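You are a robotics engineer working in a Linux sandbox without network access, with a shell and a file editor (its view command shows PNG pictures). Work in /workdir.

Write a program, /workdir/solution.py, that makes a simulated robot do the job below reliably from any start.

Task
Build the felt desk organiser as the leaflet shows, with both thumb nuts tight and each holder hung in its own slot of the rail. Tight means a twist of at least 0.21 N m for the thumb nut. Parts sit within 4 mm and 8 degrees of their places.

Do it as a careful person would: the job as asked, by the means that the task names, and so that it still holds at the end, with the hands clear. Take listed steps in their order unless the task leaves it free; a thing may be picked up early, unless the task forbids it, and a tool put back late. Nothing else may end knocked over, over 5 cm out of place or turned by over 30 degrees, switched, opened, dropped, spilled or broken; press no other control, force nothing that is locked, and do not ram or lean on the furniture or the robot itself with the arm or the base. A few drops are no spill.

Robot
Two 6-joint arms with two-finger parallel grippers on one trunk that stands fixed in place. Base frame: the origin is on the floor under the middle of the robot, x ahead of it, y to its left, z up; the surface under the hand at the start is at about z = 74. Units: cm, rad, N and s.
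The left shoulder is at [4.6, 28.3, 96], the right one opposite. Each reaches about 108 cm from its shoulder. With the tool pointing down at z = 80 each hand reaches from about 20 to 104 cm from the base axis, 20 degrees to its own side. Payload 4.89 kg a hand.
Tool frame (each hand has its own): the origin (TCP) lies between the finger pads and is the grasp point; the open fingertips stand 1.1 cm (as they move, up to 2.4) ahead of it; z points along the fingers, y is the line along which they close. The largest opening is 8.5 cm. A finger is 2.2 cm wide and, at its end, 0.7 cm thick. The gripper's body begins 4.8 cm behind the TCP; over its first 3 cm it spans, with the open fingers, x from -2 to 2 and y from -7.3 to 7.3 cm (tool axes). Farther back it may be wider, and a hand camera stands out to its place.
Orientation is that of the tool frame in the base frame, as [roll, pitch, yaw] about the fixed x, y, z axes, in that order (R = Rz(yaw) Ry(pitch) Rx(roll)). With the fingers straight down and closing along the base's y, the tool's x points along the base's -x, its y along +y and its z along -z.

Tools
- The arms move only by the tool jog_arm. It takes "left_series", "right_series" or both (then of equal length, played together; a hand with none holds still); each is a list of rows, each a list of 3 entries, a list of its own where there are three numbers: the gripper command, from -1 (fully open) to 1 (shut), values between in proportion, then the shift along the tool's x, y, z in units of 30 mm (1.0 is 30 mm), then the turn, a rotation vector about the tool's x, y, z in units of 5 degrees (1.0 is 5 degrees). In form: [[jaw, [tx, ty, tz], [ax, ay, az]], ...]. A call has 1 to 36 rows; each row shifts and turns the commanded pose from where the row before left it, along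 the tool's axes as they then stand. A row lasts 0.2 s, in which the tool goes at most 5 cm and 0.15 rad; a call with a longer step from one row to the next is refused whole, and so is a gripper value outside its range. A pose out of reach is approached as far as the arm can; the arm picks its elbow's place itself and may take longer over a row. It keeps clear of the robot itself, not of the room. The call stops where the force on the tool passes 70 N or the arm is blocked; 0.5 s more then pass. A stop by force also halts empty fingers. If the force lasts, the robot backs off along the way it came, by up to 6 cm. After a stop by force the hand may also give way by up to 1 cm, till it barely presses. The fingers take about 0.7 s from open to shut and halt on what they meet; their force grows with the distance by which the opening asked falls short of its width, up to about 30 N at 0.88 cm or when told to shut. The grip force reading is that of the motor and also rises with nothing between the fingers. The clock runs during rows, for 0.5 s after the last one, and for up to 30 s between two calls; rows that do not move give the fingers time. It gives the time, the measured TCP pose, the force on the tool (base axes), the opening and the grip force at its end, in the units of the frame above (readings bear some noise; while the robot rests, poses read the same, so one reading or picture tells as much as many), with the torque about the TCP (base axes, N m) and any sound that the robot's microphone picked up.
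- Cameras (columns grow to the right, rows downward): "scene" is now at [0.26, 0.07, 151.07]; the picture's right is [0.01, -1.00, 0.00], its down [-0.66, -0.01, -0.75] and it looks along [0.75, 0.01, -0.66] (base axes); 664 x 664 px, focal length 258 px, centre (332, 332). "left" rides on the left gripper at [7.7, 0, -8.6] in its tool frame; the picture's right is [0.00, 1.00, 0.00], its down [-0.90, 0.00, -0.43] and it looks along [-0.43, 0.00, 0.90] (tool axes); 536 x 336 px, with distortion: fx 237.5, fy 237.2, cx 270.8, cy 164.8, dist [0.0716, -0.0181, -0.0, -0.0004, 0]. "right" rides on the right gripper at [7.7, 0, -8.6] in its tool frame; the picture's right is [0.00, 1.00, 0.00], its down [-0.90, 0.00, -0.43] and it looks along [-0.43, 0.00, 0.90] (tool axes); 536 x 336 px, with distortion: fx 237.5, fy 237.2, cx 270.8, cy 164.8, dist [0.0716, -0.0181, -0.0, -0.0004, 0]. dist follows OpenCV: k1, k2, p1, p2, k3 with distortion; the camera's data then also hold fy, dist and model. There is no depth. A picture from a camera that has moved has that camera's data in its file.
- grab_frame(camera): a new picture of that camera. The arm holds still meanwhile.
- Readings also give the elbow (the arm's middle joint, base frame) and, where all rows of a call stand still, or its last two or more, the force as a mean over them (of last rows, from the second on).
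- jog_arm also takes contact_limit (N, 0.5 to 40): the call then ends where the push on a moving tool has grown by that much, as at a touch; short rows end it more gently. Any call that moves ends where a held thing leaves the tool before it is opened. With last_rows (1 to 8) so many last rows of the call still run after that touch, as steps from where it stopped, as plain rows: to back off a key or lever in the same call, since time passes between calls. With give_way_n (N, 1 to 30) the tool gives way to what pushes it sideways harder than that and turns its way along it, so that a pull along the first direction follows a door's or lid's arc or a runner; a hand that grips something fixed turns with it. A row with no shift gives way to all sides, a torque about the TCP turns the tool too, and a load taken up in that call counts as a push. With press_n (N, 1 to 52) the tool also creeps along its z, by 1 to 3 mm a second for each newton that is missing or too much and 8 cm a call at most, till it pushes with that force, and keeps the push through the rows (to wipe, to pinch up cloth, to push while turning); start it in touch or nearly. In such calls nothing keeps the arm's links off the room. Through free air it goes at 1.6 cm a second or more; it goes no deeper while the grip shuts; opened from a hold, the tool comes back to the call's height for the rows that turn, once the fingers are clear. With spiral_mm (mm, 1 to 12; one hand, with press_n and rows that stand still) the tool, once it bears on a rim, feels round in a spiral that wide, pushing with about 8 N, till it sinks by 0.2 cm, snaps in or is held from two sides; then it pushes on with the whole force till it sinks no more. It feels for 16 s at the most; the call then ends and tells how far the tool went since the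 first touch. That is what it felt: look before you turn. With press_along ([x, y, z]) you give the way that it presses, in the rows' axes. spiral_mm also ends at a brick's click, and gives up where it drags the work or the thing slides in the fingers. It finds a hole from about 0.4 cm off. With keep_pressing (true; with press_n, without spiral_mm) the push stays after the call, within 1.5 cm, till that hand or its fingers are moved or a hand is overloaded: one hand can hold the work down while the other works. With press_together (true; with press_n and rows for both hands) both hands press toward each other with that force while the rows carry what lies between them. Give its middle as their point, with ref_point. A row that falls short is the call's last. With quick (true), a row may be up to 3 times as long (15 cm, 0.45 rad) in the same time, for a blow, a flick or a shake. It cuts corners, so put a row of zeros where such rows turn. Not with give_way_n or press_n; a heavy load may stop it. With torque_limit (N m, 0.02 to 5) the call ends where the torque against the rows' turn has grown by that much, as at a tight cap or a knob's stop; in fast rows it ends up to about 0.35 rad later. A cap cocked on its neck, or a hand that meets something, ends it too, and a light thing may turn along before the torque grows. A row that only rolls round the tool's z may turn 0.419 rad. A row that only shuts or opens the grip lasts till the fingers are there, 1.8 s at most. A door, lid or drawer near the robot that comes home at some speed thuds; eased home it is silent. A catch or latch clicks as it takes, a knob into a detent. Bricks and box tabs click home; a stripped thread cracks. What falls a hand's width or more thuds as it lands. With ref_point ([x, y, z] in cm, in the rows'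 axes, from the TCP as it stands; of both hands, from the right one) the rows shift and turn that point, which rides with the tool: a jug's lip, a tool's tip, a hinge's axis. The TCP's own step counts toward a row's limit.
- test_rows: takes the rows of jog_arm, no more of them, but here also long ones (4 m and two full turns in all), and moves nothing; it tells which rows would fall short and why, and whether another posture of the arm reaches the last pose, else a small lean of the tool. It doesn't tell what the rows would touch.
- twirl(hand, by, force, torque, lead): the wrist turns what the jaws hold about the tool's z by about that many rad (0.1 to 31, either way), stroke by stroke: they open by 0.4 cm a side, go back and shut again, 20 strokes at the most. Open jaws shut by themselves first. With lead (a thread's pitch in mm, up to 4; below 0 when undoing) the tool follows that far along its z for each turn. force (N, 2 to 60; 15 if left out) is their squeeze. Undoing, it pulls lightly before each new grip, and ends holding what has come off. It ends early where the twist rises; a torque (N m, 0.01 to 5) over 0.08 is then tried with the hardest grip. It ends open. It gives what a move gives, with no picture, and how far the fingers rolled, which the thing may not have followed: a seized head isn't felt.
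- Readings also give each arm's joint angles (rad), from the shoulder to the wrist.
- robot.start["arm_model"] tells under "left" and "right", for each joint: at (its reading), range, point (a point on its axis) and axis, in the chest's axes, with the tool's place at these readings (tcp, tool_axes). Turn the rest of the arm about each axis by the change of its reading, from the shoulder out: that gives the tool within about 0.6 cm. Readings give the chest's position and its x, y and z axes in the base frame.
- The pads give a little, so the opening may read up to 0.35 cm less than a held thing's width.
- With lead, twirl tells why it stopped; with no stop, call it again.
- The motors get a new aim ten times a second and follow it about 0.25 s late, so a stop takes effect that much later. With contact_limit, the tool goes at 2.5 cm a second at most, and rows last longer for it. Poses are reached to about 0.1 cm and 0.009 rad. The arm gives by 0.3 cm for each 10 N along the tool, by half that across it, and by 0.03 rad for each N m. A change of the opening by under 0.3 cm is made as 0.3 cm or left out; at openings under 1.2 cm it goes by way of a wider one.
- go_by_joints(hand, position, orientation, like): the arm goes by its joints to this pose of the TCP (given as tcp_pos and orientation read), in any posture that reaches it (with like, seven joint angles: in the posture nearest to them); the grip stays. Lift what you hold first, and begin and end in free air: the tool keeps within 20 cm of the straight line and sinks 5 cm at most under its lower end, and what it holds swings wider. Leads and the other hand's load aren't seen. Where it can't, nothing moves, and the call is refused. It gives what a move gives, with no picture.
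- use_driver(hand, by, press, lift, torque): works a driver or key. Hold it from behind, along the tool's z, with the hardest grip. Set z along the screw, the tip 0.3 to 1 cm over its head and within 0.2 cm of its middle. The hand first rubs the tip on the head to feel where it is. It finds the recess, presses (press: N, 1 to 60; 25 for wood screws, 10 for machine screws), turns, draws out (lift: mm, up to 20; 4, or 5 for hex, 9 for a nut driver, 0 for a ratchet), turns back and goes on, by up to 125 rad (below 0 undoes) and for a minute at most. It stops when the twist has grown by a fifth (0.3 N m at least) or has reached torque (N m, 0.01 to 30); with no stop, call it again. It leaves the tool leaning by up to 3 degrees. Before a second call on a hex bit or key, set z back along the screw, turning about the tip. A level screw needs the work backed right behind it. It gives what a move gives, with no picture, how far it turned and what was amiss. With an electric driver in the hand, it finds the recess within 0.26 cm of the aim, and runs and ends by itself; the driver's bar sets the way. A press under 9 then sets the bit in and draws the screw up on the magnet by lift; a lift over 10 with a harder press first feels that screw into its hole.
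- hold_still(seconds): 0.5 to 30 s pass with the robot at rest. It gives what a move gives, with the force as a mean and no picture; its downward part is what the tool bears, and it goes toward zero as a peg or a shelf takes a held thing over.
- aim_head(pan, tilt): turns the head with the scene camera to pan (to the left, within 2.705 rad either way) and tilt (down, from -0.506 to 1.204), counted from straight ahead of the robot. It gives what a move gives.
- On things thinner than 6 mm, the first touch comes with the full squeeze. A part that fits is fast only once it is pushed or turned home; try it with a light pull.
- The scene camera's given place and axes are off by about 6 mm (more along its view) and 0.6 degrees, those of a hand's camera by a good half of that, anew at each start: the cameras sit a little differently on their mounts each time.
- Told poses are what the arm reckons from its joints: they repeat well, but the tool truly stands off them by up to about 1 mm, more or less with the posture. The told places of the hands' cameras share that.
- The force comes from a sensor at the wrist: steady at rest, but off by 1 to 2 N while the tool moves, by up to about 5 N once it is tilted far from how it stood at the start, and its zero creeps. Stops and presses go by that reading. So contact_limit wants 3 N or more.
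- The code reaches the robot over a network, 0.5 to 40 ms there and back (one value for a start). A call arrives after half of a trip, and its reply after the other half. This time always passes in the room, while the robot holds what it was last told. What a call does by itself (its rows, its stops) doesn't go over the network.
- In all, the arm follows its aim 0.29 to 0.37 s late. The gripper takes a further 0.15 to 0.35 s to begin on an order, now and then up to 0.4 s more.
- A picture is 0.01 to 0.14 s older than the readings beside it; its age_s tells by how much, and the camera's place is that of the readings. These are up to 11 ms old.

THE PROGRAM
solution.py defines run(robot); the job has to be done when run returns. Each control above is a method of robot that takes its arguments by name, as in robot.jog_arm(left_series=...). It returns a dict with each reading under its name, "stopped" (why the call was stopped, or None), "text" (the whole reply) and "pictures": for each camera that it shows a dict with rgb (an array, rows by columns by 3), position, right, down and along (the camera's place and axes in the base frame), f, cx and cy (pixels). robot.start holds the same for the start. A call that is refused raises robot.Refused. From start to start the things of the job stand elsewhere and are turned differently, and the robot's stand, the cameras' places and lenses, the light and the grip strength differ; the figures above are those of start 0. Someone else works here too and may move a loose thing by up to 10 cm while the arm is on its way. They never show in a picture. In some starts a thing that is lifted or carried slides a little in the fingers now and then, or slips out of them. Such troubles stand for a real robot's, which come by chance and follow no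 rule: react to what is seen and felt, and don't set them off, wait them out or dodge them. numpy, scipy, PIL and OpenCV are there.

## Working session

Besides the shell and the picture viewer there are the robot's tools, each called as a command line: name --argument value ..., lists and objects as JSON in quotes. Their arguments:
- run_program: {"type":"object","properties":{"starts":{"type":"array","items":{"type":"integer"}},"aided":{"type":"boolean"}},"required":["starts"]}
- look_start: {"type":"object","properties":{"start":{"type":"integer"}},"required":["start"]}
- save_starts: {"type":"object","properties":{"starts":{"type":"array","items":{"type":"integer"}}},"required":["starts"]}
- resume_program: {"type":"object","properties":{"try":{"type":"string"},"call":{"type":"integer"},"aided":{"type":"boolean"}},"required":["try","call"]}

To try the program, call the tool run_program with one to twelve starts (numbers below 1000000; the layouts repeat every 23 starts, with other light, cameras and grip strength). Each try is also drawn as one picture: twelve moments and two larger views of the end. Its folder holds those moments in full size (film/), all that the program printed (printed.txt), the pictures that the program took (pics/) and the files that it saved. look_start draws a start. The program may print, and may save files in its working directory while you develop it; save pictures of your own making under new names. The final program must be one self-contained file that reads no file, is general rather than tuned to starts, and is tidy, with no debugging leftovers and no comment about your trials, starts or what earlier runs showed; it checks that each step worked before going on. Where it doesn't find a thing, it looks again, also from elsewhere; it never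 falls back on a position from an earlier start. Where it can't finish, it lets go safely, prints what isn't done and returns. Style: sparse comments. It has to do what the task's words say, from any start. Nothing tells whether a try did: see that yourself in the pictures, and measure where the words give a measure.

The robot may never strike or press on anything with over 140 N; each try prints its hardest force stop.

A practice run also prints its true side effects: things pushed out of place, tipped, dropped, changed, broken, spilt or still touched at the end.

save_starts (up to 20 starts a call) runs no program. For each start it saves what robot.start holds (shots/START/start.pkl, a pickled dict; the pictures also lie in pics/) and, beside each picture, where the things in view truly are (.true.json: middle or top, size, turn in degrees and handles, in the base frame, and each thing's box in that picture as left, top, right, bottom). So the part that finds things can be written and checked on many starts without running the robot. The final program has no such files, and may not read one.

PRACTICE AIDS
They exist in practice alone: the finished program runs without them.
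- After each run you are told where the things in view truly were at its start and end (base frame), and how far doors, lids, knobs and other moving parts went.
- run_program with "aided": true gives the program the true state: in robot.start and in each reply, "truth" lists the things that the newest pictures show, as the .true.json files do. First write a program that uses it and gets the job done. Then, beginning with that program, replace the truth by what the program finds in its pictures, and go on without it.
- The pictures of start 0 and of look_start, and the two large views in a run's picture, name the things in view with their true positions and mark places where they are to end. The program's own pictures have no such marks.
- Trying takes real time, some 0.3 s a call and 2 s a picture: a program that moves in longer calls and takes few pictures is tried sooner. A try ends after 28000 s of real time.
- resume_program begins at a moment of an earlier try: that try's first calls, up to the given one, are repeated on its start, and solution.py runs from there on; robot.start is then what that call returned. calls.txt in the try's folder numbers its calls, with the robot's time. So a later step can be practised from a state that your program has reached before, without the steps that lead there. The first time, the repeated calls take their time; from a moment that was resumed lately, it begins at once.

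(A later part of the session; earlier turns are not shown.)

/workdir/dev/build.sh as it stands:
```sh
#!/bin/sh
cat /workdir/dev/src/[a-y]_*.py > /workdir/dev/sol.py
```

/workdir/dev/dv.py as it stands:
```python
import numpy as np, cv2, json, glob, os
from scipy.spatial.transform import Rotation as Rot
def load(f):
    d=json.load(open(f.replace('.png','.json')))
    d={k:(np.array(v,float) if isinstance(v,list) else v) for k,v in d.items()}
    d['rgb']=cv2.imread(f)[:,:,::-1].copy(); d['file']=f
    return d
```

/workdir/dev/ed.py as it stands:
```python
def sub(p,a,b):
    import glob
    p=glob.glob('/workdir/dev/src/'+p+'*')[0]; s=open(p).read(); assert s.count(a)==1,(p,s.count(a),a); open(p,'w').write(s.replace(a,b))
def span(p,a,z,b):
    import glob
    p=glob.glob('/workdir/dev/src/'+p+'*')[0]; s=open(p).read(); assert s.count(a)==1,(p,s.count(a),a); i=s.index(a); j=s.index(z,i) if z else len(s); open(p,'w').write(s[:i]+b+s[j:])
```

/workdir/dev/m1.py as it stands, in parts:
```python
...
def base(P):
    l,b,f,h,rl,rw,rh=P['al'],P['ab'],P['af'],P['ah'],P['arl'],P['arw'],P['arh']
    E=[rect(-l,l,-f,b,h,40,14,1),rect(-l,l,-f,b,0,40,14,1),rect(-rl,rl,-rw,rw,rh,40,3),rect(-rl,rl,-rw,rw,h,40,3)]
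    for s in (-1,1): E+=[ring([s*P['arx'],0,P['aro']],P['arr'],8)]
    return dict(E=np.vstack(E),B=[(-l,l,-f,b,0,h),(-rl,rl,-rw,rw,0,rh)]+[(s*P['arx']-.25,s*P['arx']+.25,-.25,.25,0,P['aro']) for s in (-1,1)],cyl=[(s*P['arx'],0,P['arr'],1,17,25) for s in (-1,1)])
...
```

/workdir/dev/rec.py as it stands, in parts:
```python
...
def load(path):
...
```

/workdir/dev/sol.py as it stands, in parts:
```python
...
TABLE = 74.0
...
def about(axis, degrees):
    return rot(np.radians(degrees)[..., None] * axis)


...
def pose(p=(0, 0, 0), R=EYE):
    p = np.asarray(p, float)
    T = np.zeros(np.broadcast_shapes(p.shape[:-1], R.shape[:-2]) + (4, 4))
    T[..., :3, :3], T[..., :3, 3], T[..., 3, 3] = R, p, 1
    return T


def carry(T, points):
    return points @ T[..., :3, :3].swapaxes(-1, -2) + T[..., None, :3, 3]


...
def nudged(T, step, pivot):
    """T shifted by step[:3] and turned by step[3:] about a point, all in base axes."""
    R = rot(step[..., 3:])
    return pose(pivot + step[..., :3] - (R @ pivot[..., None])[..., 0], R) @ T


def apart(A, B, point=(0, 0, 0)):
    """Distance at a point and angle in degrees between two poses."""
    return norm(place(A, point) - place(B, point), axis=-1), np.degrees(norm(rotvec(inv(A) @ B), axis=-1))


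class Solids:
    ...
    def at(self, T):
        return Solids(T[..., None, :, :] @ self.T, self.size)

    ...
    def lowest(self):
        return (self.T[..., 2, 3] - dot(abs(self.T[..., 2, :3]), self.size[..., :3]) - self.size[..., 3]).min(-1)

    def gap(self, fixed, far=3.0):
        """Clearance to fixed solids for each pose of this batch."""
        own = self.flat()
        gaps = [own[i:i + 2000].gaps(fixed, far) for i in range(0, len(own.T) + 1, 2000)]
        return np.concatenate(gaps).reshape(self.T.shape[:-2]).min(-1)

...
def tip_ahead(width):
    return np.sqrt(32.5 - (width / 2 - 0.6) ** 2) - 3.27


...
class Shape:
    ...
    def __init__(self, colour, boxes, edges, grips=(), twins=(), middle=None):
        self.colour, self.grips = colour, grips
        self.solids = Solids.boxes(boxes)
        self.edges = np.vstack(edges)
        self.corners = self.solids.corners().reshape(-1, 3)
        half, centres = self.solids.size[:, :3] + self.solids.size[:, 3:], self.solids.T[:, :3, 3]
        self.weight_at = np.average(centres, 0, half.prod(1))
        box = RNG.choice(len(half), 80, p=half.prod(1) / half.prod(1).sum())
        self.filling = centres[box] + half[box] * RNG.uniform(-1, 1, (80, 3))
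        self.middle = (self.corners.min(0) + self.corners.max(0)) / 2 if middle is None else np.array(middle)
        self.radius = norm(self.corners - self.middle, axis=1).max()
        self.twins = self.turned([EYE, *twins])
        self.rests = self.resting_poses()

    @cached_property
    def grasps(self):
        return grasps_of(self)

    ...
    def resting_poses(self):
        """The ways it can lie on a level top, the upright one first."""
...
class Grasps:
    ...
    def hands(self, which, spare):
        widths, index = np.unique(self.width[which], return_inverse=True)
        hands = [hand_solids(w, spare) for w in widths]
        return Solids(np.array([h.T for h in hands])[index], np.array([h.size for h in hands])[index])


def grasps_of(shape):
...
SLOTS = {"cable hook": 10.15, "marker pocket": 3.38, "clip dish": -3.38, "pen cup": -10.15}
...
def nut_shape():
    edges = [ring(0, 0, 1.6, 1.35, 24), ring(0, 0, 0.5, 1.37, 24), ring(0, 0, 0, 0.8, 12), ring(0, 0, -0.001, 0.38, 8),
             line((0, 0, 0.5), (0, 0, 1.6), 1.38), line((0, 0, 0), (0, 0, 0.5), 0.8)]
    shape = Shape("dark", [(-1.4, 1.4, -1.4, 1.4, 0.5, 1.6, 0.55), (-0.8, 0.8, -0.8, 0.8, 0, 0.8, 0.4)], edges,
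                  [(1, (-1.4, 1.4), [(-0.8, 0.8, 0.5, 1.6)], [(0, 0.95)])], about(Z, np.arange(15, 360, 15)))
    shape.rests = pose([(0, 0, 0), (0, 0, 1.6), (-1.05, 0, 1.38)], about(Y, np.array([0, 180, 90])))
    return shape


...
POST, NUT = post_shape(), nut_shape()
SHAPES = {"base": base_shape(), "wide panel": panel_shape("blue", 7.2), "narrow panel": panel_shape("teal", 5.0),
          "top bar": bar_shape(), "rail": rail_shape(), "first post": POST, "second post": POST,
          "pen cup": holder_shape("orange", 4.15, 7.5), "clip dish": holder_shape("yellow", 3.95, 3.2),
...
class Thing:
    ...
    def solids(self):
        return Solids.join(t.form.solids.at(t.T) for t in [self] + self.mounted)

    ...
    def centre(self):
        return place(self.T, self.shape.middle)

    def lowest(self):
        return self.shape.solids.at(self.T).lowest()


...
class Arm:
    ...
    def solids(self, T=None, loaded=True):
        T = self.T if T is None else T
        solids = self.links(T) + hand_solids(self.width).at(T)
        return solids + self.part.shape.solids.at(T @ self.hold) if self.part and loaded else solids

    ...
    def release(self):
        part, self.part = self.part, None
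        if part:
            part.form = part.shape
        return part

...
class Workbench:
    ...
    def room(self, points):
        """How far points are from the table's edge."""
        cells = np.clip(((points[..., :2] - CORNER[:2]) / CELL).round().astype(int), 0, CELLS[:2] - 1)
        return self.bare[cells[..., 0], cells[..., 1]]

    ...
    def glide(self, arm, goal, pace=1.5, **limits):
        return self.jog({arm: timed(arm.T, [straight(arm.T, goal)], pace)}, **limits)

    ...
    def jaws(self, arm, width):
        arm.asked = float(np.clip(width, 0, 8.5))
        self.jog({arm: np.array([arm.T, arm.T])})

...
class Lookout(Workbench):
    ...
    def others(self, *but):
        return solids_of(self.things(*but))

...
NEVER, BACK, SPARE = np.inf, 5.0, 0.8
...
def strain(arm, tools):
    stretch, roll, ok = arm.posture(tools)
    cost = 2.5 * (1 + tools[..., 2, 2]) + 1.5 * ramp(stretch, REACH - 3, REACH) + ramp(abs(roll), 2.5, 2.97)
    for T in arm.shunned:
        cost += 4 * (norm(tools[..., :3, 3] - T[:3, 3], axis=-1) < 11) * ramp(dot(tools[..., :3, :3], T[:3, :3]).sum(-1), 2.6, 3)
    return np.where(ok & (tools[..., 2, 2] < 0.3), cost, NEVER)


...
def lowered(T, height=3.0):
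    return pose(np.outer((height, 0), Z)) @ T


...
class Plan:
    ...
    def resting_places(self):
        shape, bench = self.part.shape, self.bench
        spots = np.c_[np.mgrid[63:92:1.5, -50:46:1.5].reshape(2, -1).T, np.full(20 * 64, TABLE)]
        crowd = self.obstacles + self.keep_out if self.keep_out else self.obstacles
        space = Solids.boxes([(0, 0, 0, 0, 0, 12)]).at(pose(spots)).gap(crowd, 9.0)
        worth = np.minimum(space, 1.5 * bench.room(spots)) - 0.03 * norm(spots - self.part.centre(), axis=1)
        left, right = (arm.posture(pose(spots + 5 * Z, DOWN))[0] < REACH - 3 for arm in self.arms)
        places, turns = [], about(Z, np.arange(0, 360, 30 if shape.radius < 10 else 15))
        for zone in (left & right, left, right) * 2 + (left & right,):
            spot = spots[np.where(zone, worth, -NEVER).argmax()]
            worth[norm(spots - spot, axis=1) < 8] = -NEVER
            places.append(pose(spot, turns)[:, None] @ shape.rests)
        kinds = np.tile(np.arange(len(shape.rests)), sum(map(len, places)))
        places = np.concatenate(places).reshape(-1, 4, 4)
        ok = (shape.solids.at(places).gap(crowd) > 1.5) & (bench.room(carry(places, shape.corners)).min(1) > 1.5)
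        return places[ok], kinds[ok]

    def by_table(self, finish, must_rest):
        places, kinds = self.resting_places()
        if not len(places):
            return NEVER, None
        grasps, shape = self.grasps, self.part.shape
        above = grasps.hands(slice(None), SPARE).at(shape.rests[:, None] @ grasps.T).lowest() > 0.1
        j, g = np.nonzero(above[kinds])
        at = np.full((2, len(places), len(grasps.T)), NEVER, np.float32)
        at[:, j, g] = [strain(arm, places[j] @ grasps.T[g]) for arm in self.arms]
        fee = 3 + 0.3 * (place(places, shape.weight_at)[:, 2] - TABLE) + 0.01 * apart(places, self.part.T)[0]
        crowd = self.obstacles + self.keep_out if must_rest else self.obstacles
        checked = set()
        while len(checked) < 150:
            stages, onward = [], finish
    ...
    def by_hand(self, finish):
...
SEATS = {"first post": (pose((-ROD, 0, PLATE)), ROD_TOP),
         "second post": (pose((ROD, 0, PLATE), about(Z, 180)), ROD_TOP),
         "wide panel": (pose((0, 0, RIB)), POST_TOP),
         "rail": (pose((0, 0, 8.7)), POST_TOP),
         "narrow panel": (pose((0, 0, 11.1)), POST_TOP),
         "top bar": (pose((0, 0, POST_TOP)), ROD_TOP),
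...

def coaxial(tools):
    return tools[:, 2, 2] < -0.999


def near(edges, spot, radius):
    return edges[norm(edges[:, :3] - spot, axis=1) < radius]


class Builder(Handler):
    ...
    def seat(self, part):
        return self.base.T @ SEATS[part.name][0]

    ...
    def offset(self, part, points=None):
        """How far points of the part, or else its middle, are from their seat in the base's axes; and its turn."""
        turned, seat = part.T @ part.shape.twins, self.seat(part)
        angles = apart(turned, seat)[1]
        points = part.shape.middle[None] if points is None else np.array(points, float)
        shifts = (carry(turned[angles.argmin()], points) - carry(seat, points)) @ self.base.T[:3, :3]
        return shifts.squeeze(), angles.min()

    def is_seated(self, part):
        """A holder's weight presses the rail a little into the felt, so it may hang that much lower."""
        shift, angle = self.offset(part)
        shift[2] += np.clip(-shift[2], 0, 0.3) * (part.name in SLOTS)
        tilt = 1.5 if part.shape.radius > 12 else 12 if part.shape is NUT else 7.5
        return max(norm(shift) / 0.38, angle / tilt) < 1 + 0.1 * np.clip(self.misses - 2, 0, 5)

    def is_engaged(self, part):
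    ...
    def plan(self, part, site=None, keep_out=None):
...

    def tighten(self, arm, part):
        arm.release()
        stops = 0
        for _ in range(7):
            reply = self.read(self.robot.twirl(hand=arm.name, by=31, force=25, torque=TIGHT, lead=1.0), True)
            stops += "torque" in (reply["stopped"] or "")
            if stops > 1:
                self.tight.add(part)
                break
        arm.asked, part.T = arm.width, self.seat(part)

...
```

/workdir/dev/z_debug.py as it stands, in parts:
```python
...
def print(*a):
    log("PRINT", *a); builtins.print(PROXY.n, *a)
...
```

```bash
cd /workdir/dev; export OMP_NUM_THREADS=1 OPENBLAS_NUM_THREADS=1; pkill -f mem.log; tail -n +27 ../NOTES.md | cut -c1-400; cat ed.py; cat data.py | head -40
python - <<'E'
from ed import *
sub('g_','''        shift, angle = self.offset(part)
        shift[2] += np.clip(-shift[2], 0, 0.3) * (part.name in SLOTS)
        tilt = 1.5 if part.shape.radius > 12 else 12 if part.shape is NUT else 7.5
        return max(norm(shift) / 0.38, angle / tilt) < 1 + 0.1 * np.clip(self.misses - 2, 0, 5)
''','''        shifts, angle = self.offset(part, part.shape.middle + np.outer((-10, 10), X) * (part.shape.radius > 12))
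        shifts[:, 2] += np.clip(-shifts[:, 2], 0, 0.3) * (part.name in SLOTS)
        tilt = 12 if part.shape is NUT else 7.5
        return max(norm(shifts, axis=1).max() / 0.38, angle / tilt) < 1 + 0.1 * np.clip(self.misses - 2, 0, 5)
''')
E
sh build.sh
cat > t9.py <<'E'
from rec import *
b,_,_,st=load('029_start54/st_0439.pkl')
for n in('first nut','second nut'):
    p=b.parts[n]; print(n,p.lost,p.centre().round(1),p.T[:3,2].round(2), p in b.base.mounted)
G=NUT.grasps
ang=np.degrees(np.arccos(-G.T[:,2,2])).round()
print(len(G.T),np.unique(ang,return_counts=True))
for a in np.unique(ang):
    i=np.flatnonzero(ang==a); print(a, G.poor[i].min().round(2),G.poor[i].max().round(2))
E
python t9.py
```

```text
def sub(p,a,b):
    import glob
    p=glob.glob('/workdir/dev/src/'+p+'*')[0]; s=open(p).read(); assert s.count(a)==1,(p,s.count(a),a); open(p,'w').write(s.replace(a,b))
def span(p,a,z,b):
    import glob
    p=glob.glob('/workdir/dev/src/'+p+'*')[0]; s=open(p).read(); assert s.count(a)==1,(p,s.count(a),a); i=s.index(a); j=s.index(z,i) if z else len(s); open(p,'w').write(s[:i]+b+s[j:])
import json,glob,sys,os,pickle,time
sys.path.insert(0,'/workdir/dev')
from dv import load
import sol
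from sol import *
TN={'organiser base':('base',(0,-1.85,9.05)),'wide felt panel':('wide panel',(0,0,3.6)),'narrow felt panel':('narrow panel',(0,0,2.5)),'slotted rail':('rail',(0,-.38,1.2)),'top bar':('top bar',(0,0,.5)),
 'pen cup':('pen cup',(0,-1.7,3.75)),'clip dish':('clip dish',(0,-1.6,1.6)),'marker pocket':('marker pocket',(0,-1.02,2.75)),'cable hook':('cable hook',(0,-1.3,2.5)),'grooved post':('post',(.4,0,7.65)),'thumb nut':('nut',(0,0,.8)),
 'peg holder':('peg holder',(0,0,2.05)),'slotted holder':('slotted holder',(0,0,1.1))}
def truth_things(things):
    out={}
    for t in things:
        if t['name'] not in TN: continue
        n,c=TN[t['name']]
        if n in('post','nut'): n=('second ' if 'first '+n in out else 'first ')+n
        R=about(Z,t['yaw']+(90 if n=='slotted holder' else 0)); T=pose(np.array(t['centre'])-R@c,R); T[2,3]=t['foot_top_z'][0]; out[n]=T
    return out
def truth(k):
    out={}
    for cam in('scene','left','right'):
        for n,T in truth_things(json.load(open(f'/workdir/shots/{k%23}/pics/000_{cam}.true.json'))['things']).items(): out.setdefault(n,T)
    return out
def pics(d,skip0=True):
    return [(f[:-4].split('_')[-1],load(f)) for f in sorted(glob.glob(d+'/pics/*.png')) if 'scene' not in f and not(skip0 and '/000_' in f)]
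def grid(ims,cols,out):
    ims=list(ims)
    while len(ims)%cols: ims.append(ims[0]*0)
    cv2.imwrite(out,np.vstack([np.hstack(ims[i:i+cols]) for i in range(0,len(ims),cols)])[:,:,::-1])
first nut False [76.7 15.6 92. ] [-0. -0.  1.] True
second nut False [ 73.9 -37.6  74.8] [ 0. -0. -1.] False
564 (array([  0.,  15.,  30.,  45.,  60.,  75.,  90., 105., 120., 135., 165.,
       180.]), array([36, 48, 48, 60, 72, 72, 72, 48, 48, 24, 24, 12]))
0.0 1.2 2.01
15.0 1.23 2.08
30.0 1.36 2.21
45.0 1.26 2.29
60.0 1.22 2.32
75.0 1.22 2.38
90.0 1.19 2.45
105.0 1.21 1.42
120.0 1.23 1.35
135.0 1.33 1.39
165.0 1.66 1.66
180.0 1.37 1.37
```

```bash
cd /workdir/dev; export OMP_NUM_THREADS=1 OPENBLAS_NUM_THREADS=1
cat > t9.py <<'E'
from rec import *
import time
def report():
    G=NUT.grasps
    ang=np.degrees(np.arccos(-G.T[:,2,2])).round()
    print(len(G.T))
    for k,R in enumerate(NUT.rests):
        T=R@G.T
        ok=(G.hands(slice(None),SPARE).at(T).lowest()>0.1)&(T[:,2,2]<0.3)
        print(' rest',k,{int(a):(int((ok&(ang==a)).sum()),round(float(G.poor[ok&(ang==a)].min()),2)) for a in np.unique(ang[ok])})
    b,_,_,st=load('029_start54/st_0439.pkl'); p=b.parts['second nut']
    t=time.time(); pl=b.plan(p); print(pl.cost, pl.step and (pl.step[0].name,pl.step[2],ang[pl.step[1]]), round(time.time()-t,1))
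    fin=pl.ends.min(1)+pl.holding
    print(' table',pl.by_table(fin,False)[0],' hand',pl.by_hand(fin)[0])
report()
NUT.grips=[(1,(-1.4,1.4),[(-0.8,0.8,0.5,1.6)],[(0,0.95),(-0.6,0.8),(0.6,0.8)])]; del NUT.grasps
report()
NUT.grips=[(1,(-1.4,1.4),[(-0.8,0.8,0.5,1.6)],[(0,0.95),(-0.7,0.95),(0.7,0.95)])]; del NUT.grasps
report()
E
python t9.py
```

```text
564
 rest 0 {0: (36, 1.2), 15: (48, 1.23), 30: (48, 1.36), 45: (36, 1.93)}
 rest 1 {165: (24, 1.66), 180: (12, 1.37)}
 rest 2 {30: (2, 1.36), 45: (4, 1.93), 60: (6, 1.22), 75: (6, 1.22), 90: (10, 1.26), 105: (4, 1.21), 120: (4, 1.23), 135: (4, 1.33)}
inf ('left', 'mount', np.float64(90.0)) 0.1
 table inf  hand inf
1500
 rest 0 {0: (108, 1.2), 15: (120, 1.23), 30: (120, 1.33), 45: (60, 1.46)}
 rest 1 {135: (24, 2.25), 150: (24, 1.95), 165: (72, 1.66), 180: (60, 1.37)}
 rest 2 {30: (3, 1.36), 45: (6, 1.46), 60: (14, 1.22), 75: (14, 1.22), 90: (24, 1.18), 105: (12, 1.21), 120: (12, 1.23), 135: (10, 1.31)}
15.233705911105833 ('right', 'set down', np.float64(135.0)) 0.4
 table 15.233705911105833  hand 33.3020666212067
1416
 rest 0 {0: (84, 1.2), 15: (120, 1.23), 30: (120, 1.36), 45: (72, 1.4)}
 rest 1 {135: (24, 2.25), 150: (48, 1.95), 165: (48, 1.66), 180: (36, 1.37)}
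 rest 2 {30: (3, 1.36), 45: (4, 1.93), 60: (14, 1.22), 75: (14, 1.21), 90: (22, 1.26), 105: (10, 1.21), 120: (12, 1.23), 135: (10, 1.33)}
15.245167982153486 ('right', 'set down', np.float64(135.0)) 0.3
 table 15.245167982153486  hand 35.456675404352175
```

```bash
cd /workdir/dev; export OMP_NUM_THREADS=1 OPENBLAS_NUM_THREADS=1
cat > t9.py <<'E'
from rec import *
import time
def report():
    G=NUT.grasps
    ang=np.degrees(np.arccos(-G.T[:,2,2])).round()
    first=(abs(G.T[:,1,1]-1)<1e-6)
    line_=np.c_[np.zeros((11,2)),np.linspace(.55,1.55,11)]
    for k,R in enumerate(NUT.rests):
        T=R@G.T
        low=G.hands(slice(None),SPARE).at(T).lowest()
        ok=(low>0.1)&(T[:,2,2]<0.3)&first
        for i in np.flatnonzero(ok):
            q=carry(inv(G.T[i]),line_); t=tip_ahead(2.8)
            cov=((abs(q[:,0])<1.0)&(q[:,2]<t-.05)).mean()
            if k==1 or ang[i] in (0,45,135): print(k,ang[i],'tilt',np.degrees(np.arccos(-T[i,2,2])).round(),'poor',G.poor[i].round(2),'cover',cov.round(2),'low',low[i].round(2),'centre in tool',(q[5]-[0,0,t]).round(2))
NUT.grips=[(1,(-1.4,1.4),[(-0.6,0.6,0.5,1.6)],[(0,0.95),(-0.7,0.95),(0.7,0.95)])]
report()
E
python t9.py
```

```text
0 0.0 tilt 0.0 poor 1.58 cover 1.0 low 0.45 centre in tool [ 0.   0.  -0.6]
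0 0.0 tilt 0.0 poor 1.72 cover 1.0 low 0.2 centre in tool [ 0.    0.   -0.85]
0 45.0 tilt 45.0 poor 2.26 cover 0.45 low 0.2 centre in tool [-0.07  0.   -0.03]
0 45.0 tilt 45.0 poor 1.85 cover 0.64 low 0.45 centre in tool [-0.42  0.   -0.17]
0 0.0 tilt 0.0 poor 1.73 cover 1.0 low 0.45 centre in tool [-0.7  0.  -0.6]
0 0.0 tilt 0.0 poor 1.8 cover 1.0 low 0.2 centre in tool [-0.7   0.   -0.85]
0 0.0 tilt 0.0 poor 1.81 cover 1.0 low 0.45 centre in tool [ 0.7  0.  -0.6]
0 0.0 tilt 0.0 poor 1.89 cover 1.0 low 0.2 centre in tool [ 0.7   0.   -0.85]
0 45.0 tilt 45.0 poor 1.8 cover 0.91 low 0.31 centre in tool [ 0.42  0.   -0.37]
0 45.0 tilt 45.0 poor 1.62 cover 1.0 low 0.2 centre in tool [ 0.42  0.   -0.53]
1 165.0 tilt 15.0 poor 2.15 cover 0.55 low 0.2 centre in tool [-0.03  0.   -0.07]
1 180.0 tilt 0.0 poor 1.88 cover 0.73 low 0.2 centre in tool [-0.    0.   -0.35]
1 165.0 tilt 15.0 poor 2.15 cover 0.55 low 0.2 centre in tool [ 0.03  0.   -0.07]
1 180.0 tilt 0.0 poor 2.09 cover 0.73 low 0.2 centre in tool [ 0.7   0.   -0.35]
1 165.0 tilt 15.0 poor 2.18 cover 0.73 low 0.2 centre in tool [ 0.7   0.   -0.26]
1 150.0 tilt 30.0 poor 2.39 cover 0.55 low 0.27 centre in tool [ 0.66  0.   -0.06]
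1 150.0 tilt 30.0 poor 2.22 cover 0.64 low 0.2 centre in tool [ 0.66  0.   -0.15]
1 150.0 tilt 30.0 poor 2.39 cover 0.55 low 0.27 centre in tool [-0.66  0.   -0.06]
1 150.0 tilt 30.0 poor 2.22 cover 0.64 low 0.2 centre in tool [-0.66  0.   -0.15]
1 165.0 tilt 15.0 poor 2.18 cover 0.73 low 0.2 centre in tool [-0.7   0.   -0.26]
1 180.0 tilt 0.0 poor 2.05 cover 0.73 low 0.2 centre in tool [-0.7   0.   -0.35]
2 135.0 tilt 45.0 poor 1.71 cover 1.0 low 0.25 centre in tool [-0.07  0.   -0.43]
2 135.0 tilt 45.0 poor 1.58 cover 1.0 low 0.18 centre in tool [-0.07  0.   -0.53]
2 45.0 tilt 45.0 poor 2.26 cover 0.45 low 0.63 centre in tool [-0.07  0.   -0.03]
2 135.0 tilt 45.0 poor 1.57 cover 1.0 low 0.45 centre in tool [ 0.42  0.   -0.63]
```

```bash
cd /workdir/dev; export OMP_NUM_THREADS=1 OPENBLAS_NUM_THREADS=1
python - <<'E'
from ed import *
sub('b_','''[(1, (-1.4, 1.4), [(-0.8, 0.8, 0.5, 1.6)], [(0, 0.95)])], about(Z, np.arange(15, 360, 15)))''',
'''[(1, (-1.4, 1.4), [(-0.6, 0.6, 0.5, 1.6)], [(x, 0.95) for x in (0, -0.7, 0.7)])],
                  about(Z, np.arange(15, 360, 15)))''')
span('g_','''    def tighten(self, arm, part):''','''        stops = 0''','''    def tighten(self, arm, part):
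        """Twirls the started nut till it stops twice. A hand that is off the rod's axis is first set square on it."""
        arm.release()
        shift = (self.seat(part) - arm.T)[:2, 3], 0.0, np.cross(arm.T[:3, 2], -Z)
        square = nudged(arm.T, np.hstack(shift), arm.T[:3, 3])
        distance, angle = apart(arm.T, square)
        if distance > 0.2 or angle > 3:
            self.jaws(arm, arm.span + SPARE)
            self.glide(arm, square, 0.3, contact_limit=8)
''')
sub('g_','''def coaxial(tools):
    return tools[:, 2, 2] < -0.999
''','''def coaxial(tools):
    return (tools[:, 2, 2] < -0.98) & (norm(tools[:, :2, 3], axis=1) < 0.6) & ((tools[:, 2, 2] < -0.999) | (np.arange(len(tools)) == len(tools) - 1))
''')
E
grep -n "coaxial" src/*; grep -n "refit first nut\|refit second nut" ../runs/029_start*/log.txt | awk '{print $1,$2,$4,$5,$6,$10,$11,$12,$13,$14,$15}' | head -60
```

```text
src/g_building.py:22:def coaxial(tools):
src/g_building.py:81:        return Plan(self, part, ways, coaxial if part.shape is NUT else None, keep_out)
../runs/029_start47/log.txt:271:# 352 first nut n1 [-0.05, 0.0, 0.0] 0.0deg err[0.04, -0.04,
../runs/029_start47/log.txt:274:# 355 first nut n1 [0.05, -0.06, 0.0] 0.0deg err[0.08, -0.1,
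../runs/029_start47/log.txt:279:# 361 first nut n1 [-0.0, 0.05, 0.05] 0.3deg err[-0.02, 0.01,
../runs/029_start47/log.txt:287:# 369 first nut n1 [-0.0, -0.02, -0.0] 0.0deg err[0.0, -0.02,
../runs/029_start47/log.txt:290:# 372 first nut n1 [-0.03, 0.05, 0.0] 0.0deg err[-0.03, 0.02,
../runs/029_start47/log.txt:297:# 384 first nut n3 moved [0.0, 0.05, 0.02] 0.2deg err[0.01,
../runs/029_start47/log.txt:314:# 398 first nut n2 moved [0.05, 0.02, 0.02] 0.2deg err[0.12,
../runs/029_start47/log.txt:317:# 402 first nut n2 moved [-0.04, -0.01, 0.01] 1.5deg err[0.09,
../runs/029_start47/log.txt:322:# 408 second nut n1 [0.04, 0.03, 0.0] 0.0deg err[0.08, -0.07,
../runs/029_start47/log.txt:325:# 411 second nut n1 [-0.06, -0.0, 0.0] 0.2deg err[0.02, -0.07,
../runs/029_start47/log.txt:332:# 423 second nut n3 moved [-0.03, 0.1, 0.04] 0.3deg err[0.08,
../runs/029_start47/log.txt:355:# 443 second nut n2 moved [0.04, -0.03, 0.01] 0.1deg err[0.08,
../runs/029_start47/log.txt:358:# 447 second nut n2 moved [-0.05, 0.01, 0.03] 0.6deg err[0.03,
../runs/029_start48/log.txt:255:# 328 first nut n1 [0.02, 0.08, 0.0] 0.0deg err[0.08, -0.05,
../runs/029_start48/log.txt:258:# 331 first nut n1 [0.01, -0.02, 0.0] 0.0deg err[0.08, -0.07,
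../runs/029_start48/log.txt:266:# 344 first nut n3 moved [-0.05, 0.13, 0.04] 1.2deg err[0.06,
../runs/029_start48/log.txt:283:# 358 first nut n2 moved [-0.05, -0.04, 0.02] 0.1deg err[0.0,
../runs/029_start48/log.txt:286:# 362 first nut n2 moved [0.06, -0.0, -0.05] 1.4deg err[0.06,
../runs/029_start48/log.txt:291:# 368 second nut n1 [-0.02, 0.07, 0.0] 0.0deg err[0.0, -0.03,
../runs/029_start48/log.txt:294:# 371 second nut n1 [0.01, 0.0, 0.0] 0.0deg err[0.01, -0.03,
../runs/029_start48/log.txt:300:# 382 second nut n3 moved [0.0, -0.01, 0.04] 0.4deg err[0.05,
../runs/029_start48/log.txt:318:# 398 second nut n2 moved [-0.09, -0.09, -0.0] 0.2deg err[0.05,
../runs/029_start48/log.txt:321:# 402 second nut n2 moved [-0.02, -0.01, -0.06] 2.5deg err[0.03,
../runs/029_start52/log.txt:249:# 323 first nut n1 [0.07, 0.1, 0.0] 0.0deg err[0.06, 0.03,
../runs/029_start52/log.txt:252:# 326 first nut n1 [-0.0, -0.01, 0.0] 0.0deg err[0.06, 0.02,
../runs/029_start52/log.txt:258:# 337 first nut n3 moved [0.1, -0.04, -0.05] 1.5deg err[0.11,
../runs/029_start52/log.txt:276:# 353 first nut n2 moved [-0.05, -0.07, -0.02] 0.1deg err[0.03,
../runs/029_start52/log.txt:279:# 357 first nut n2 moved [0.02, 0.03, -0.03] 1.6deg err[0.06,
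../runs/029_start52/log.txt:285:# 364 second nut n1 [0.02, 0.06, 0.0] 0.2deg err[-0.0, 0.02,
../runs/029_start52/log.txt:288:# 367 second nut n1 [-0.01, 0.04, 0.0] 0.0deg err[-0.01, 0.06,
../runs/029_start52/log.txt:295:# 379 second nut n3 moved [0.03, -0.05, -0.04] 0.2deg err[0.08,
../runs/029_start52/log.txt:323:# 408 second nut n1 [-0.04, 0.03, 0.0] 0.1deg err[0.06, 0.03,
../runs/029_start52/log.txt:326:# 411 second nut n1 [-0.06, 0.03, 0.0] 0.1deg err[0.0, 0.06,
../runs/029_start52/log.txt:337:# 420 second nut n2 moved [0.03, -0.11, -0.01] 0.2deg err[0.07,
../runs/029_start52/log.txt:340:# 424 second nut n2 moved [0.02, -0.01, -0.12] 1.5deg err[0.09,
../runs/029_start54/log.txt:274:# 352 first nut n1 [0.03, 0.06, -0.0] 0.0deg err[0.02, 0.01,
../runs/029_start54/log.txt:277:# 355 first nut n1 [-0.01, 0.03, 0.0] 0.0deg err[0.01, 0.05,
../runs/029_start54/log.txt:282:# 361 first nut n1 [0.01, -0.05, -0.02] 0.3deg err[-0.02, -0.05,
../runs/029_start54/log.txt:291:# 371 first nut n1 [0.06, -0.0, 0.0] 0.0deg err[0.13, -0.06,
../runs/029_start54/log.txt:294:# 374 first nut n1 [0.01, -0.05, 0.0] 0.0deg err[0.14, -0.11,
../runs/029_start54/log.txt:301:# 386 first nut n3 moved [0.11, -0.06, 0.07] 1.2deg err[0.06,
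../runs/029_start54/log.txt:320:# 402 first nut n2 moved [-0.06, -0.02, -0.0] 0.3deg err[0.01,
../runs/029_start54/log.txt:323:# 406 first nut n2 moved [-0.01, -0.02, -0.03] 0.8deg err[0.01,
../runs/029_start54/log.txt:328:# 412 second nut n1 [0.02, 0.08, 0.0] 0.0deg err[0.02, 0.02,
../runs/029_start54/log.txt:331:# 415 second nut n1 [0.06, 0.02, 0.0] 0.0deg err[0.08, 0.05,
../runs/029_start59/log.txt:283:# 361 first nut n1 [0.04, 0.02, 0.0] 0.0deg err[0.09, -0.07,
../runs/029_start59/log.txt:286:# 364 first nut n1 [-0.04, 0.1, 0.0] 0.0deg err[0.05, 0.03,
../runs/029_start59/log.txt:380:# 594 second nut n1 [0.02, 0.06, 0.0] 0.0deg err[0.08, -0.08,
../runs/029_start59/log.txt:383:# 597 second nut n1 [0.02, 0.0, 0.0] 0.0deg err[0.09, -0.07,
../runs/029_start59/log.txt:389:# 608 second nut n3 moved [-0.02, -0.08, -0.03] 0.1deg err[0.0,
../runs/029_start59/log.txt:407:# 624 second nut n2 moved [-0.01, 0.02, -0.03] 0.1deg err[-0.03,
../runs/029_start59/log.txt:410:# 628 second nut n2 moved [-0.03, 0.04, 0.03] 0.7deg err[-0.06,
../runs/029_start60/log.txt:302:# 389 first nut n1 [-0.08, 0.07, -0.0] 0.2deg err[-0.1, -0.04,
../runs/029_start60/log.txt:305:# 392 first nut n1 [0.1, -0.03, -0.0] 0.0deg err[0.0, -0.07,
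../runs/029_start60/log.txt:310:# 398 first nut n1 [-0.05, -0.08, -0.0] 0.1deg err[-0.09, -0.07,
../runs/029_start60/log.txt:319:# 408 first nut n1 [0.05, 0.11, 0.0] 0.1deg err[-0.04, 0.03,
../runs/029_start60/log.txt:322:# 411 first nut n1 [0.04, -0.05, -0.0] 0.1deg err[0.0, -0.02,
../runs/029_start60/log.txt:329:# 423 first nut n3 moved [0.01, -0.01, 0.05] 0.9deg err[-0.06,
../runs/029_start60/log.txt:348:# 439 first nut n2 moved [-0.01, -0.08, -0.05] 0.3deg err[-0.03,
../runs/029_start60/log.txt:351:# 443 first nut n2 moved [-0.03, 0.05, -0.01] 1.3deg err[-0.06,
```

```bash
cd /workdir/dev; export OMP_NUM_THREADS=1 OPENBLAS_NUM_THREADS=1
python - <<'E'
from ed import *
span('g_','def coaxial(tools):','\n\ndef near','''def coaxial(tools):
    return tools[:, 2, 2] < -0.98
''')
E
sh build.sh
cat > anyrest.py <<'E'
"""every part, every rest pose, random places near where it could land: does a plan exist?"""
from rec import *
import time,collections
rng=np.random.default_rng(1)
runs=sys.argv[1:]
tot=collections.Counter(); bad=collections.Counter()
for run in runs:
    files=sorted(glob.glob(f'/workdir/runs/{run}/st_*.pkl'))
    for name in ['first post','wide panel','rail','narrow panel','top bar','second nut','cable hook','marker pocket','clip dish','pen cup']:
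        for f in files:
            st=pickle.load(open(f,'rb'))
            if len(st['mounted'])==list(SEATS).index(name) and st['site'] is not None and not any(a[3] for a in st['arms']): last=f
        b,_,_,st=load(last); p=b.parts[name]
        if p in b.base.mounted: continue
        for a in b.arms: a.T=a.aim=a.home
        for k,R in enumerate(p.shape.rests):
            for trial in range(4):
                for _ in range(200):
                    c=b.base.centre()[:2]+rng.normal(size=2)*(9,16)
                    T=pose((*c,TABLE),about(Z,rng.uniform(0,360)))@R
                    if p.shape.solids.at(T).gap(b.others(p))>0.05 and b.room(carry(T,p.shape.corners)).min()>0.5 and c[0]<96: break
                p.T=T; t=time.time(); pl=b.plan(p); tot[name,k]+=1
                if pl.cost>60:
                    bad[name,k]+=1
                    print(run,name,'rest',k,'up',R[2,:3].round(1),'at',c.round(0),'base',b.base.centre()[:2].round(0),'gap %.1f'%p.shape.solids.at(T).gap(b.others(p),9),'start %.1f'%pl.start.min(),'cost',pl.cost,flush=True)
print({k:(bad[k],tot[k]) for k in tot if bad[k]},sum(bad.values()),sum(tot.values()))
E
timeout 550 python anyrest.py 029_start47 029_start52 > a1.txt 2>&1 & timeout 550 python anyrest.py 029_start60 029_start63 > a2.txt 2>&1; wait; cat a1.txt a2.txt
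```

```text
029_start47 clip dish rest 3 up [ 0.6 -0.8  0. ] at [ 81. -21.] base [74. -8.] gap 0.6 start inf cost inf
029_start52 first post rest 2 up [0. 1. 0.] at [93. -0.] base [80. -1.] gap 5.8 start inf cost inf
029_start52 wide panel rest 1 up [0. 1. 0.] at [94.  4.] base [80. -0.] gap 0.8 start inf cost inf
029_start52 narrow panel rest 0 up [0. 0. 1.] at [88.  4.] base [80. -1.] gap 1.2 start inf cost inf
029_start52 top bar rest 0 up [0. 0. 1.] at [80. 18.] base [80. -1.] gap 0.1 start inf cost inf
029_start52 second nut rest 1 up [-0.  0. -1.] at [ 94. -22.] base [80. -0.] gap 1.2 start 0.1 cost inf
029_start52 second nut rest 2 up [-1.  0.  0.] at [87. 10.] base [80. -0.] gap 0.6 start inf cost inf
029_start52 second nut rest 2 up [-1.  0.  0.] at [83. 29.] base [80. -0.] gap 0.2 start inf cost inf
029_start52 cable hook rest 1 up [-0.  -1.   0.2] at [ 90. -10.] base [80. -0.] gap 2.2 start inf cost inf
029_start52 cable hook rest 4 up [-1.  0.  0.] at [89.  2.] base [80. -0.] gap 1.7 start inf cost inf
029_start52 marker pocket rest 3 up [0. 1. 0.] at [90. 13.] base [80. -0.] gap 1.8 start inf cost inf
029_start52 clip dish rest 3 up [ 0.6 -0.8  0. ] at [91. 12.] base [80. -1.] gap 3.5 start inf cost inf
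029_start52 clip dish rest 4 up [0. 1. 0.] at [88. -5.] base [80. -1.] gap 0.1 start inf cost inf
029_start52 clip dish rest 4 up [0. 1. 0.] at [93. -1.] base [80. -1.] gap 4.8 start inf cost inf
029_start52 pen cup rest 1 up [-0.  -1.   0.1] at [93.  4.] base [80. -0.] gap 4.0 start inf cost inf
{('first post', 2): (1, 8), ('wide panel', 1): (1, 8), ('narrow panel', 0): (1, 8), ('top bar', 0): (1, 8), ('second nut', 1): (1, 8), ('second nut', 2): (2, 8), ('cable hook', 1): (1, 8), ('cable hook', 4): (1, 8), ('marker pocket', 3): (1, 8), ('clip dish', 3): (2, 8), ('clip dish', 4): (2, 8), ('pen cup', 1): (1, 8)} 15 376
029_start60 first post rest 1 up [1. 0. 0.] at [ 71. -21.] base [76. -3.] gap 0.4 start inf cost inf
029_start60 narrow panel rest 1 up [0. 1. 0.] at [95.  4.] base [76. -3.] gap 1.5 start inf cost inf
029_start60 top bar rest 0 up [0. 0. 1.] at [84. -2.] base [76. -3.] gap 1.2 start inf cost inf
029_start60 second nut rest 1 up [-0.  0. -1.] at [92. -6.] base [76. -3.] gap 8.9 start 0.6 cost inf
029_start60 second nut rest 1 up [-0.  0. -1.] at [ 96. -16.] base [76. -3.] gap 5.1 start 0.2 cost inf
029_start60 cable hook rest 2 up [1. 0. 0.] at [ 70. -21.] base [76. -3.] gap 0.2 start inf cost inf
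029_start60 clip dish rest 6 up [-1.  0.  0.] at [84.  3.] base [76. -3.] gap 0.1 start inf cost inf
029_start63 narrow panel rest 0 up [0. 0. 1.] at [ 77. -11.] base [ 69. -13.] gap 1.4 start inf cost inf
029_start63 second nut rest 1 up [-0.  0. -1.] at [ 64. -51.] base [ 69. -13.] gap 9.0 start -0.0 cost inf
029_start63 second nut rest 1 up [-0.  0. -1.] at [ 76. -37.] base [ 69. -13.] gap 1.5 start 0.0 cost inf
029_start63 cable hook rest 1 up [-0.  -1.   0.2] at [ 77. -13.] base [ 69. -13.] gap 0.6 start inf cost inf
029_start63 cable hook rest 2 up [1. 0. 0.] at [ 76. -36.] base [ 69. -13.] gap 0.6 start inf cost inf
029_start63 clip dish rest 5 up [-0.6 -0.8  0. ] at [ 78. -20.] base [ 69. -13.] gap 1.3 start inf cost inf
{('first post', 1): (1, 8), ('narrow panel', 0): (1, 8), ('narrow panel', 1): (1, 8), ('top bar', 0): (1, 8), ('second nut', 1): (4, 8), ('cable hook', 1): (1, 8), ('cable hook', 2): (2, 8), ('clip dish', 5): (1, 8), ('clip dish', 6): (1, 8)} 13 376
```

```bash
cd /workdir/dev; export OMP_NUM_THREADS=1 OPENBLAS_NUM_THREADS=1
python - <<'E'
from ed import *
sub('b_','''        self.rests = self.resting_poses()
''','''        self.rests = self.stands = self.resting_poses()
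''')
sub('b_','''    shape.rests = pose([(0, 0, 0), (0, 0, 1.6), (-1.05, 0, 1.38)], about(Y, np.array([0, 180, 90])))
''','''    shape.rests = pose([(0, 0, 0), (0, 0, 1.6), (-1.05, 0, 1.38)], about(Y, np.array([0, 180, 90])))
    shape.stands = np.concatenate([shape.rests[:1], shape.rests[2] @ shape.twins[::2]])
''')
sub('f_','''            places.append(pose(spot, turns)[:, None] @ shape.rests)
        kinds = np.tile(np.arange(len(shape.rests)), sum(map(len, places)))''','''            places.append(pose(spot, turns)[:, None] @ shape.stands)
        kinds = np.tile(np.arange(len(shape.stands)), sum(map(len, places)))''')
sub('f_','''.at(shape.rests[:, None] @ grasps.T).lowest() > 0.1''','''.at(shape.stands[:, None] @ grasps.T).lowest() > 0.1''')
E
sh build.sh
sed -i "s/for name in \['first post'.*\]:/for name in os.environ.get('NAMES','first post,wide panel,rail,narrow panel,top bar,second nut,cable hook,marker pocket,clip dish,pen cup').split(','):/; s/for trial in range(4)/for trial in range(int(os.environ.get('N',4)))/" anyrest.py
export NAMES='second nut' N=12; (time timeout 550 python anyrest.py 029_start47 029_start52) > a1.txt 2>&1 & timeout 550 python anyrest.py 029_start60 029_start63 > a2.txt 2>&1; wait; cat a1.txt a2.txt
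```

```text
029_start47 second nut rest 2 up [-1.  0.  0.] at [ 72. -35.] base [74. -8.] gap 0.8 start inf cost inf
029_start52 second nut rest 1 up [-0.  0. -1.] at [87.  3.] base [80. -0.] gap 0.5 start inf cost inf
029_start52 second nut rest 1 up [-0.  0. -1.] at [88.  0.] base [80. -0.] gap 1.4 start inf cost inf
029_start52 second nut rest 1 up [-0.  0. -1.] at [89. -5.] base [80. -0.] gap 1.9 start 1.8 cost inf
029_start52 second nut rest 1 up [-0.  0. -1.] at [ 88. -15.] base [80. -0.] gap 1.0 start 10.0 cost inf
029_start52 second nut rest 2 up [-1.  0.  0.] at [ 80. -23.] base [80. -0.] gap 0.1 start inf cost inf
029_start52 second nut rest 2 up [-1.  0.  0.] at [87.  7.] base [80. -0.] gap 0.2 start inf cost inf
029_start52 second nut rest 2 up [-1.  0.  0.] at [87. -5.] base [80. -0.] gap 1.1 start inf cost inf
{('second nut', 1): (4, 24), ('second nut', 2): (4, 24)} 8 72

real	0m49.320s
user	0m48.465s
sys	0m0.483s
029_start60 second nut rest 1 up [-0.  0. -1.] at [ 91. -21.] base [76. -3.] gap 2.6 start -0.0 cost inf
029_start60 second nut rest 1 up [-0.  0. -1.] at [ 77. -28.] base [76. -3.] gap 1.3 start 0.0 cost inf
029_start60 second nut rest 2 up [-1.  0.  0.] at [83. -8.] base [76. -3.] gap 0.5 start inf cost inf
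029_start60 second nut rest 2 up [-1.  0.  0.] at [68.  7.] base [76. -3.] gap 0.6 start inf cost inf
029_start60 second nut rest 2 up [-1.  0.  0.] at [68.  4.] base [76. -3.] gap 1.1 start inf cost inf
029_start60 second nut rest 2 up [-1.  0.  0.] at [83. -0.] base [76. -3.] gap 0.7 start inf cost inf
029_start60 second nut rest 2 up [-1.  0.  0.] at [ 84. -10.] base [76. -3.] gap 1.5 start inf cost inf
029_start63 second nut rest 1 up [-0.  0. -1.] at [ 86. -12.] base [ 69. -13.] gap 9.0 start 0.0 cost inf
029_start63 second nut rest 1 up [-0.  0. -1.] at [ 92. -14.] base [ 69. -13.] gap 9.0 start 0.1 cost inf
029_start63 second nut rest 1 up [-0.  0. -1.] at [ 74. -47.] base [ 69. -13.] gap 4.6 start 0.0 cost inf
029_start63 second nut rest 1 up [-0.  0. -1.] at [ 70. -35.] base [ 69. -13.] gap 0.6 start inf cost inf
029_start63 second nut rest 1 up [-0.  0. -1.] at [ 79. -27.] base [ 69. -13.] gap 3.4 start 0.0 cost inf
029_start63 second nut rest 2 up [-1.  0.  0.] at [ 69. -36.] base [ 69. -13.] gap 1.2 start inf cost inf
029_start63 second nut rest 2 up [-1.  0.  0.] at [76. -6.] base [ 69. -13.] gap 0.1 start inf cost inf
{('second nut', 1): (7, 24), ('second nut', 2): (7, 24)} 14 72
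```

```bash
cd /workdir/dev; export OMP_NUM_THREADS=1 OPENBLAS_NUM_THREADS=1
cat > t9.py <<'E'
from rec import *
import time
run='029_start63'
for f in sorted(glob.glob(f'/workdir/runs/{run}/st_*.pkl')):
    st=pickle.load(open(f,'rb'))
    if len(st['mounted'])==7 and not any(a[3] for a in st['arms']): last=f
b,_,_,st=load(last); p=b.parts['second nut']
G=NUT.grasps; ang=np.degrees(np.arccos(-G.T[:,2,2])).round()
n=[0]; _e=sol.effort
def eff(*a,**k): n[0]+=1; return _e(*a,**k)
sol.effort=eff
for c in((86,-12),(74,-47),(79,-27)):
  for yaw in (0,50,100):
    p.T=pose((*c,TABLE),about(Z,yaw))@NUT.rests[1]
    n[0]=0; t=time.time(); pl=b.plan(p); print(c,yaw,pl.cost,n[0],round(time.time()-t,1),{a:pl.start[:,ang==a].min().round(1) for a in(135,150,165,180)})
places,kinds=pl.resting_places()
for j in np.flatnonzero(kinds==1)[:24]:
    e=np.array([_e(a,G,lowered(places[j]),pl.obstacles) for a in b.arms]); s=np.array([strain(a,places[j]@G.T) for a in b.arms])
    print(places[j][:2,3].round(),places[j][:2,2].round(1),e[:,ang==150].min(1).round(1),s[:,ang==150].min(1).round(1),e[:,ang<=45].min(1).round(1))
E
python t9.py
```

```text
(86, -12) 0 35.60259269363021 30 0.5 {135: np.float64(inf), 150: np.float64(1.0), 165: np.float64(0.1), 180: np.float64(0.0)}
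(86, -12) 50 23.83094260998752 30 0.3 {135: np.float64(inf), 150: np.float64(0.3), 165: np.float64(0.1), 180: np.float64(0.0)}
(86, -12) 100 inf 30 0.3 {135: np.float64(inf), 150: np.float64(0.3), 165: np.float64(0.1), 180: np.float64(0.0)}
(74, -47) 0 inf 30 0.3 {135: np.float64(inf), 150: np.float64(0.3), 165: np.float64(0.1), 180: np.float64(0.0)}
(74, -47) 50 inf 30 0.3 {135: np.float64(inf), 150: np.float64(0.3), 165: np.float64(0.1), 180: np.float64(0.0)}
(74, -47) 100 inf 30 0.3 {135: np.float64(inf), 150: np.float64(0.3), 165: np.float64(0.1), 180: np.float64(0.0)}
(79, -27) 0 inf 30 0.4 {135: np.float64(inf), 150: np.float64(0.3), 165: np.float64(0.1), 180: np.float64(0.2)}
(79, -27) 50 inf 30 0.3 {135: np.float64(inf), 150: np.float64(0.3), 165: np.float64(0.1), 180: np.float64(0.0)}
(79, -27) 100 inf 30 0.3 {135: np.float64(inf), 150: np.float64(0.3), 165: np.float64(0.1), 180: np.float64(0.0)}
[81. -2.] [1. 0.] [inf inf] [1.2 1.2] [inf inf]
[82. -3.] [0.9 0.5] [inf inf] [1.2 1.2] [inf inf]
[82. -3.] [0.5 0.9] [inf inf] [inf 1.2] [inf inf]
[82. -3.] [0. 1.] [inf inf] [inf 1.2] [0.7 inf]
[83. -3.] [-0.5  0.9] [inf inf] [inf 1.4] [inf inf]
[83. -3.] [-0.9  0.5] [inf inf] [inf inf] [inf inf]
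[84. -2.] [-1.  0.] [inf inf] [inf inf] [inf inf]
[83. -1.] [-0.9 -0.5] [inf inf] [inf inf] [inf inf]
[83. -1.] [-0.5 -0.9] [inf inf] [1.4 inf] [inf inf]
[82. -1.] [-0. -1.] [inf inf] [1.2 inf] [inf inf]
[82. -1.] [ 0.5 -0.9] [inf inf] [1.2 inf] [inf  2.]
[82. -1.] [ 0.9 -0.5] [inf inf] [1.2 1.2] [inf inf]
[84.  6.] [1. 0.] [inf inf] [1.2 1.2] [inf inf]
[85.  5.] [0.9 0.5] [inf inf] [1.2 1.2] [inf inf]
[85.  5.] [0.5 0.9] [inf inf] [inf 1.2] [inf inf]
[86.  4.] [0. 1.] [inf inf] [inf 1.2] [0.7 inf]
[86.  5.] [-0.5  0.9] [inf inf] [inf 1.9] [0.7 inf]
[86.  5.] [-0.9  0.5] [inf inf] [inf inf] [0.7 inf]
[87.  6.] [-1.  0.] [inf inf] [inf inf] [inf inf]
[86.  6.] [-0.9 -0.5] [inf inf] [inf inf] [inf inf]
[86.  6.] [-0.5 -0.9] [inf inf] [1.4 inf] [inf inf]
[86.  7.] [-0. -1.] [inf inf] [1.2 inf] [inf inf]
[85.  6.] [ 0.5 -0.9] [inf inf] [1.2 inf] [inf inf]
[85.  6.] [ 0.9 -0.5] [inf inf] [1.2 1.2] [inf inf]
```

```bash
cd /workdir/dev; export OMP_NUM_THREADS=1 OPENBLAS_NUM_THREADS=1
cat > t9.py <<'E'
from rec import *
import time
def report(p,aims):
    NUT.grips=[(1,(-1.4,1.4),[(-p,p,0.5,1.6)],aims)]; G=grasps_of(NUT)
    ang=np.degrees(np.arccos(-G.T[:,2,2])).round()
    first=(abs(G.T[:,1,1]-1)<1e-6)
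    line_=np.c_[np.zeros((23,2)),np.linspace(.52,1.58,23)]
    t=tip_ahead(2.8); q=carry(inv(G.T),line_); cov=((abs(q[...,0])<1.05)&(q[...,2]<t)).mean(1)
    low=G.hands(slice(None),SPARE).at(NUT.rests[:,None]@G.T).lowest()
    print(p,aims,len(G.T),'min cover',cov.min().round(2),'n<.4',(cov<.4).sum())
    for a,b in((1,2),(0,2)):
        for i in np.flatnonzero(first&(low[a]>.1)&(low[b]>.1)): print('   ',a,b,ang[i],'poor',G.poor[i].round(2),'cover',cov[i].round(2),low[[a,b],i].round(2))
report(.8,[(0,.95),(-.7,.95),(.7,.95)])
report(.7,[(0,.95),(-.6,.8),(.6,.8)])
report(.7,[(0,.95),(-.6,.85),(.6,.85)])
E
python t9.py
```

```text
0.8 [(0, 0.95), (-0.7, 0.95), (0.7, 0.95)] 1416 min cover 0.0 n<.4 252
    1 2 135.0 poor 2.25 cover 0.52 [0.15 0.18]
    0 2 30.0 poor 2.21 cover 0.39 [0.57 0.53]
    0 2 30.0 poor 1.36 cover 0.83 [0.2  0.31]
    0 2 45.0 poor 2.29 cover 0.35 [0.31 0.74]
    0 2 45.0 poor 1.93 cover 0.52 [0.2  0.63]
    0 2 30.0 poor 2.33 cover 0.48 [0.2  1.01]
0.7 [(0, 0.95), (-0.6, 0.8), (0.6, 0.8)] 1236 min cover 0.0 n<.4 24
    1 2 135.0 poor 2.37 cover 0.48 [0.2  0.18]
    0 2 30.0 poor 1.52 cover 0.83 [0.2  0.31]
    0 2 45.0 poor 2.07 cover 0.52 [0.2  0.63]
    0 2 45.0 poor 1.57 cover 0.96 [0.2  0.18]
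0.7 [(0, 0.95), (-0.6, 0.85), (0.6, 0.85)] 1236 min cover 0.39 n<.4 24
    1 2 135.0 poor 2.36 cover 0.52 [0.15 0.18]
    0 2 30.0 poor 1.52 cover 0.83 [0.2  0.31]
    0 2 45.0 poor 2.07 cover 0.52 [0.2  0.63]
    0 2 30.0 poor 2.45 cover 0.48 [0.2  0.97]
    0 2 45.0 poor 1.61 cover 0.96 [0.21 0.14]
    0 2 45.0 poor 1.53 cover 1.0 [0.2  0.13]
```

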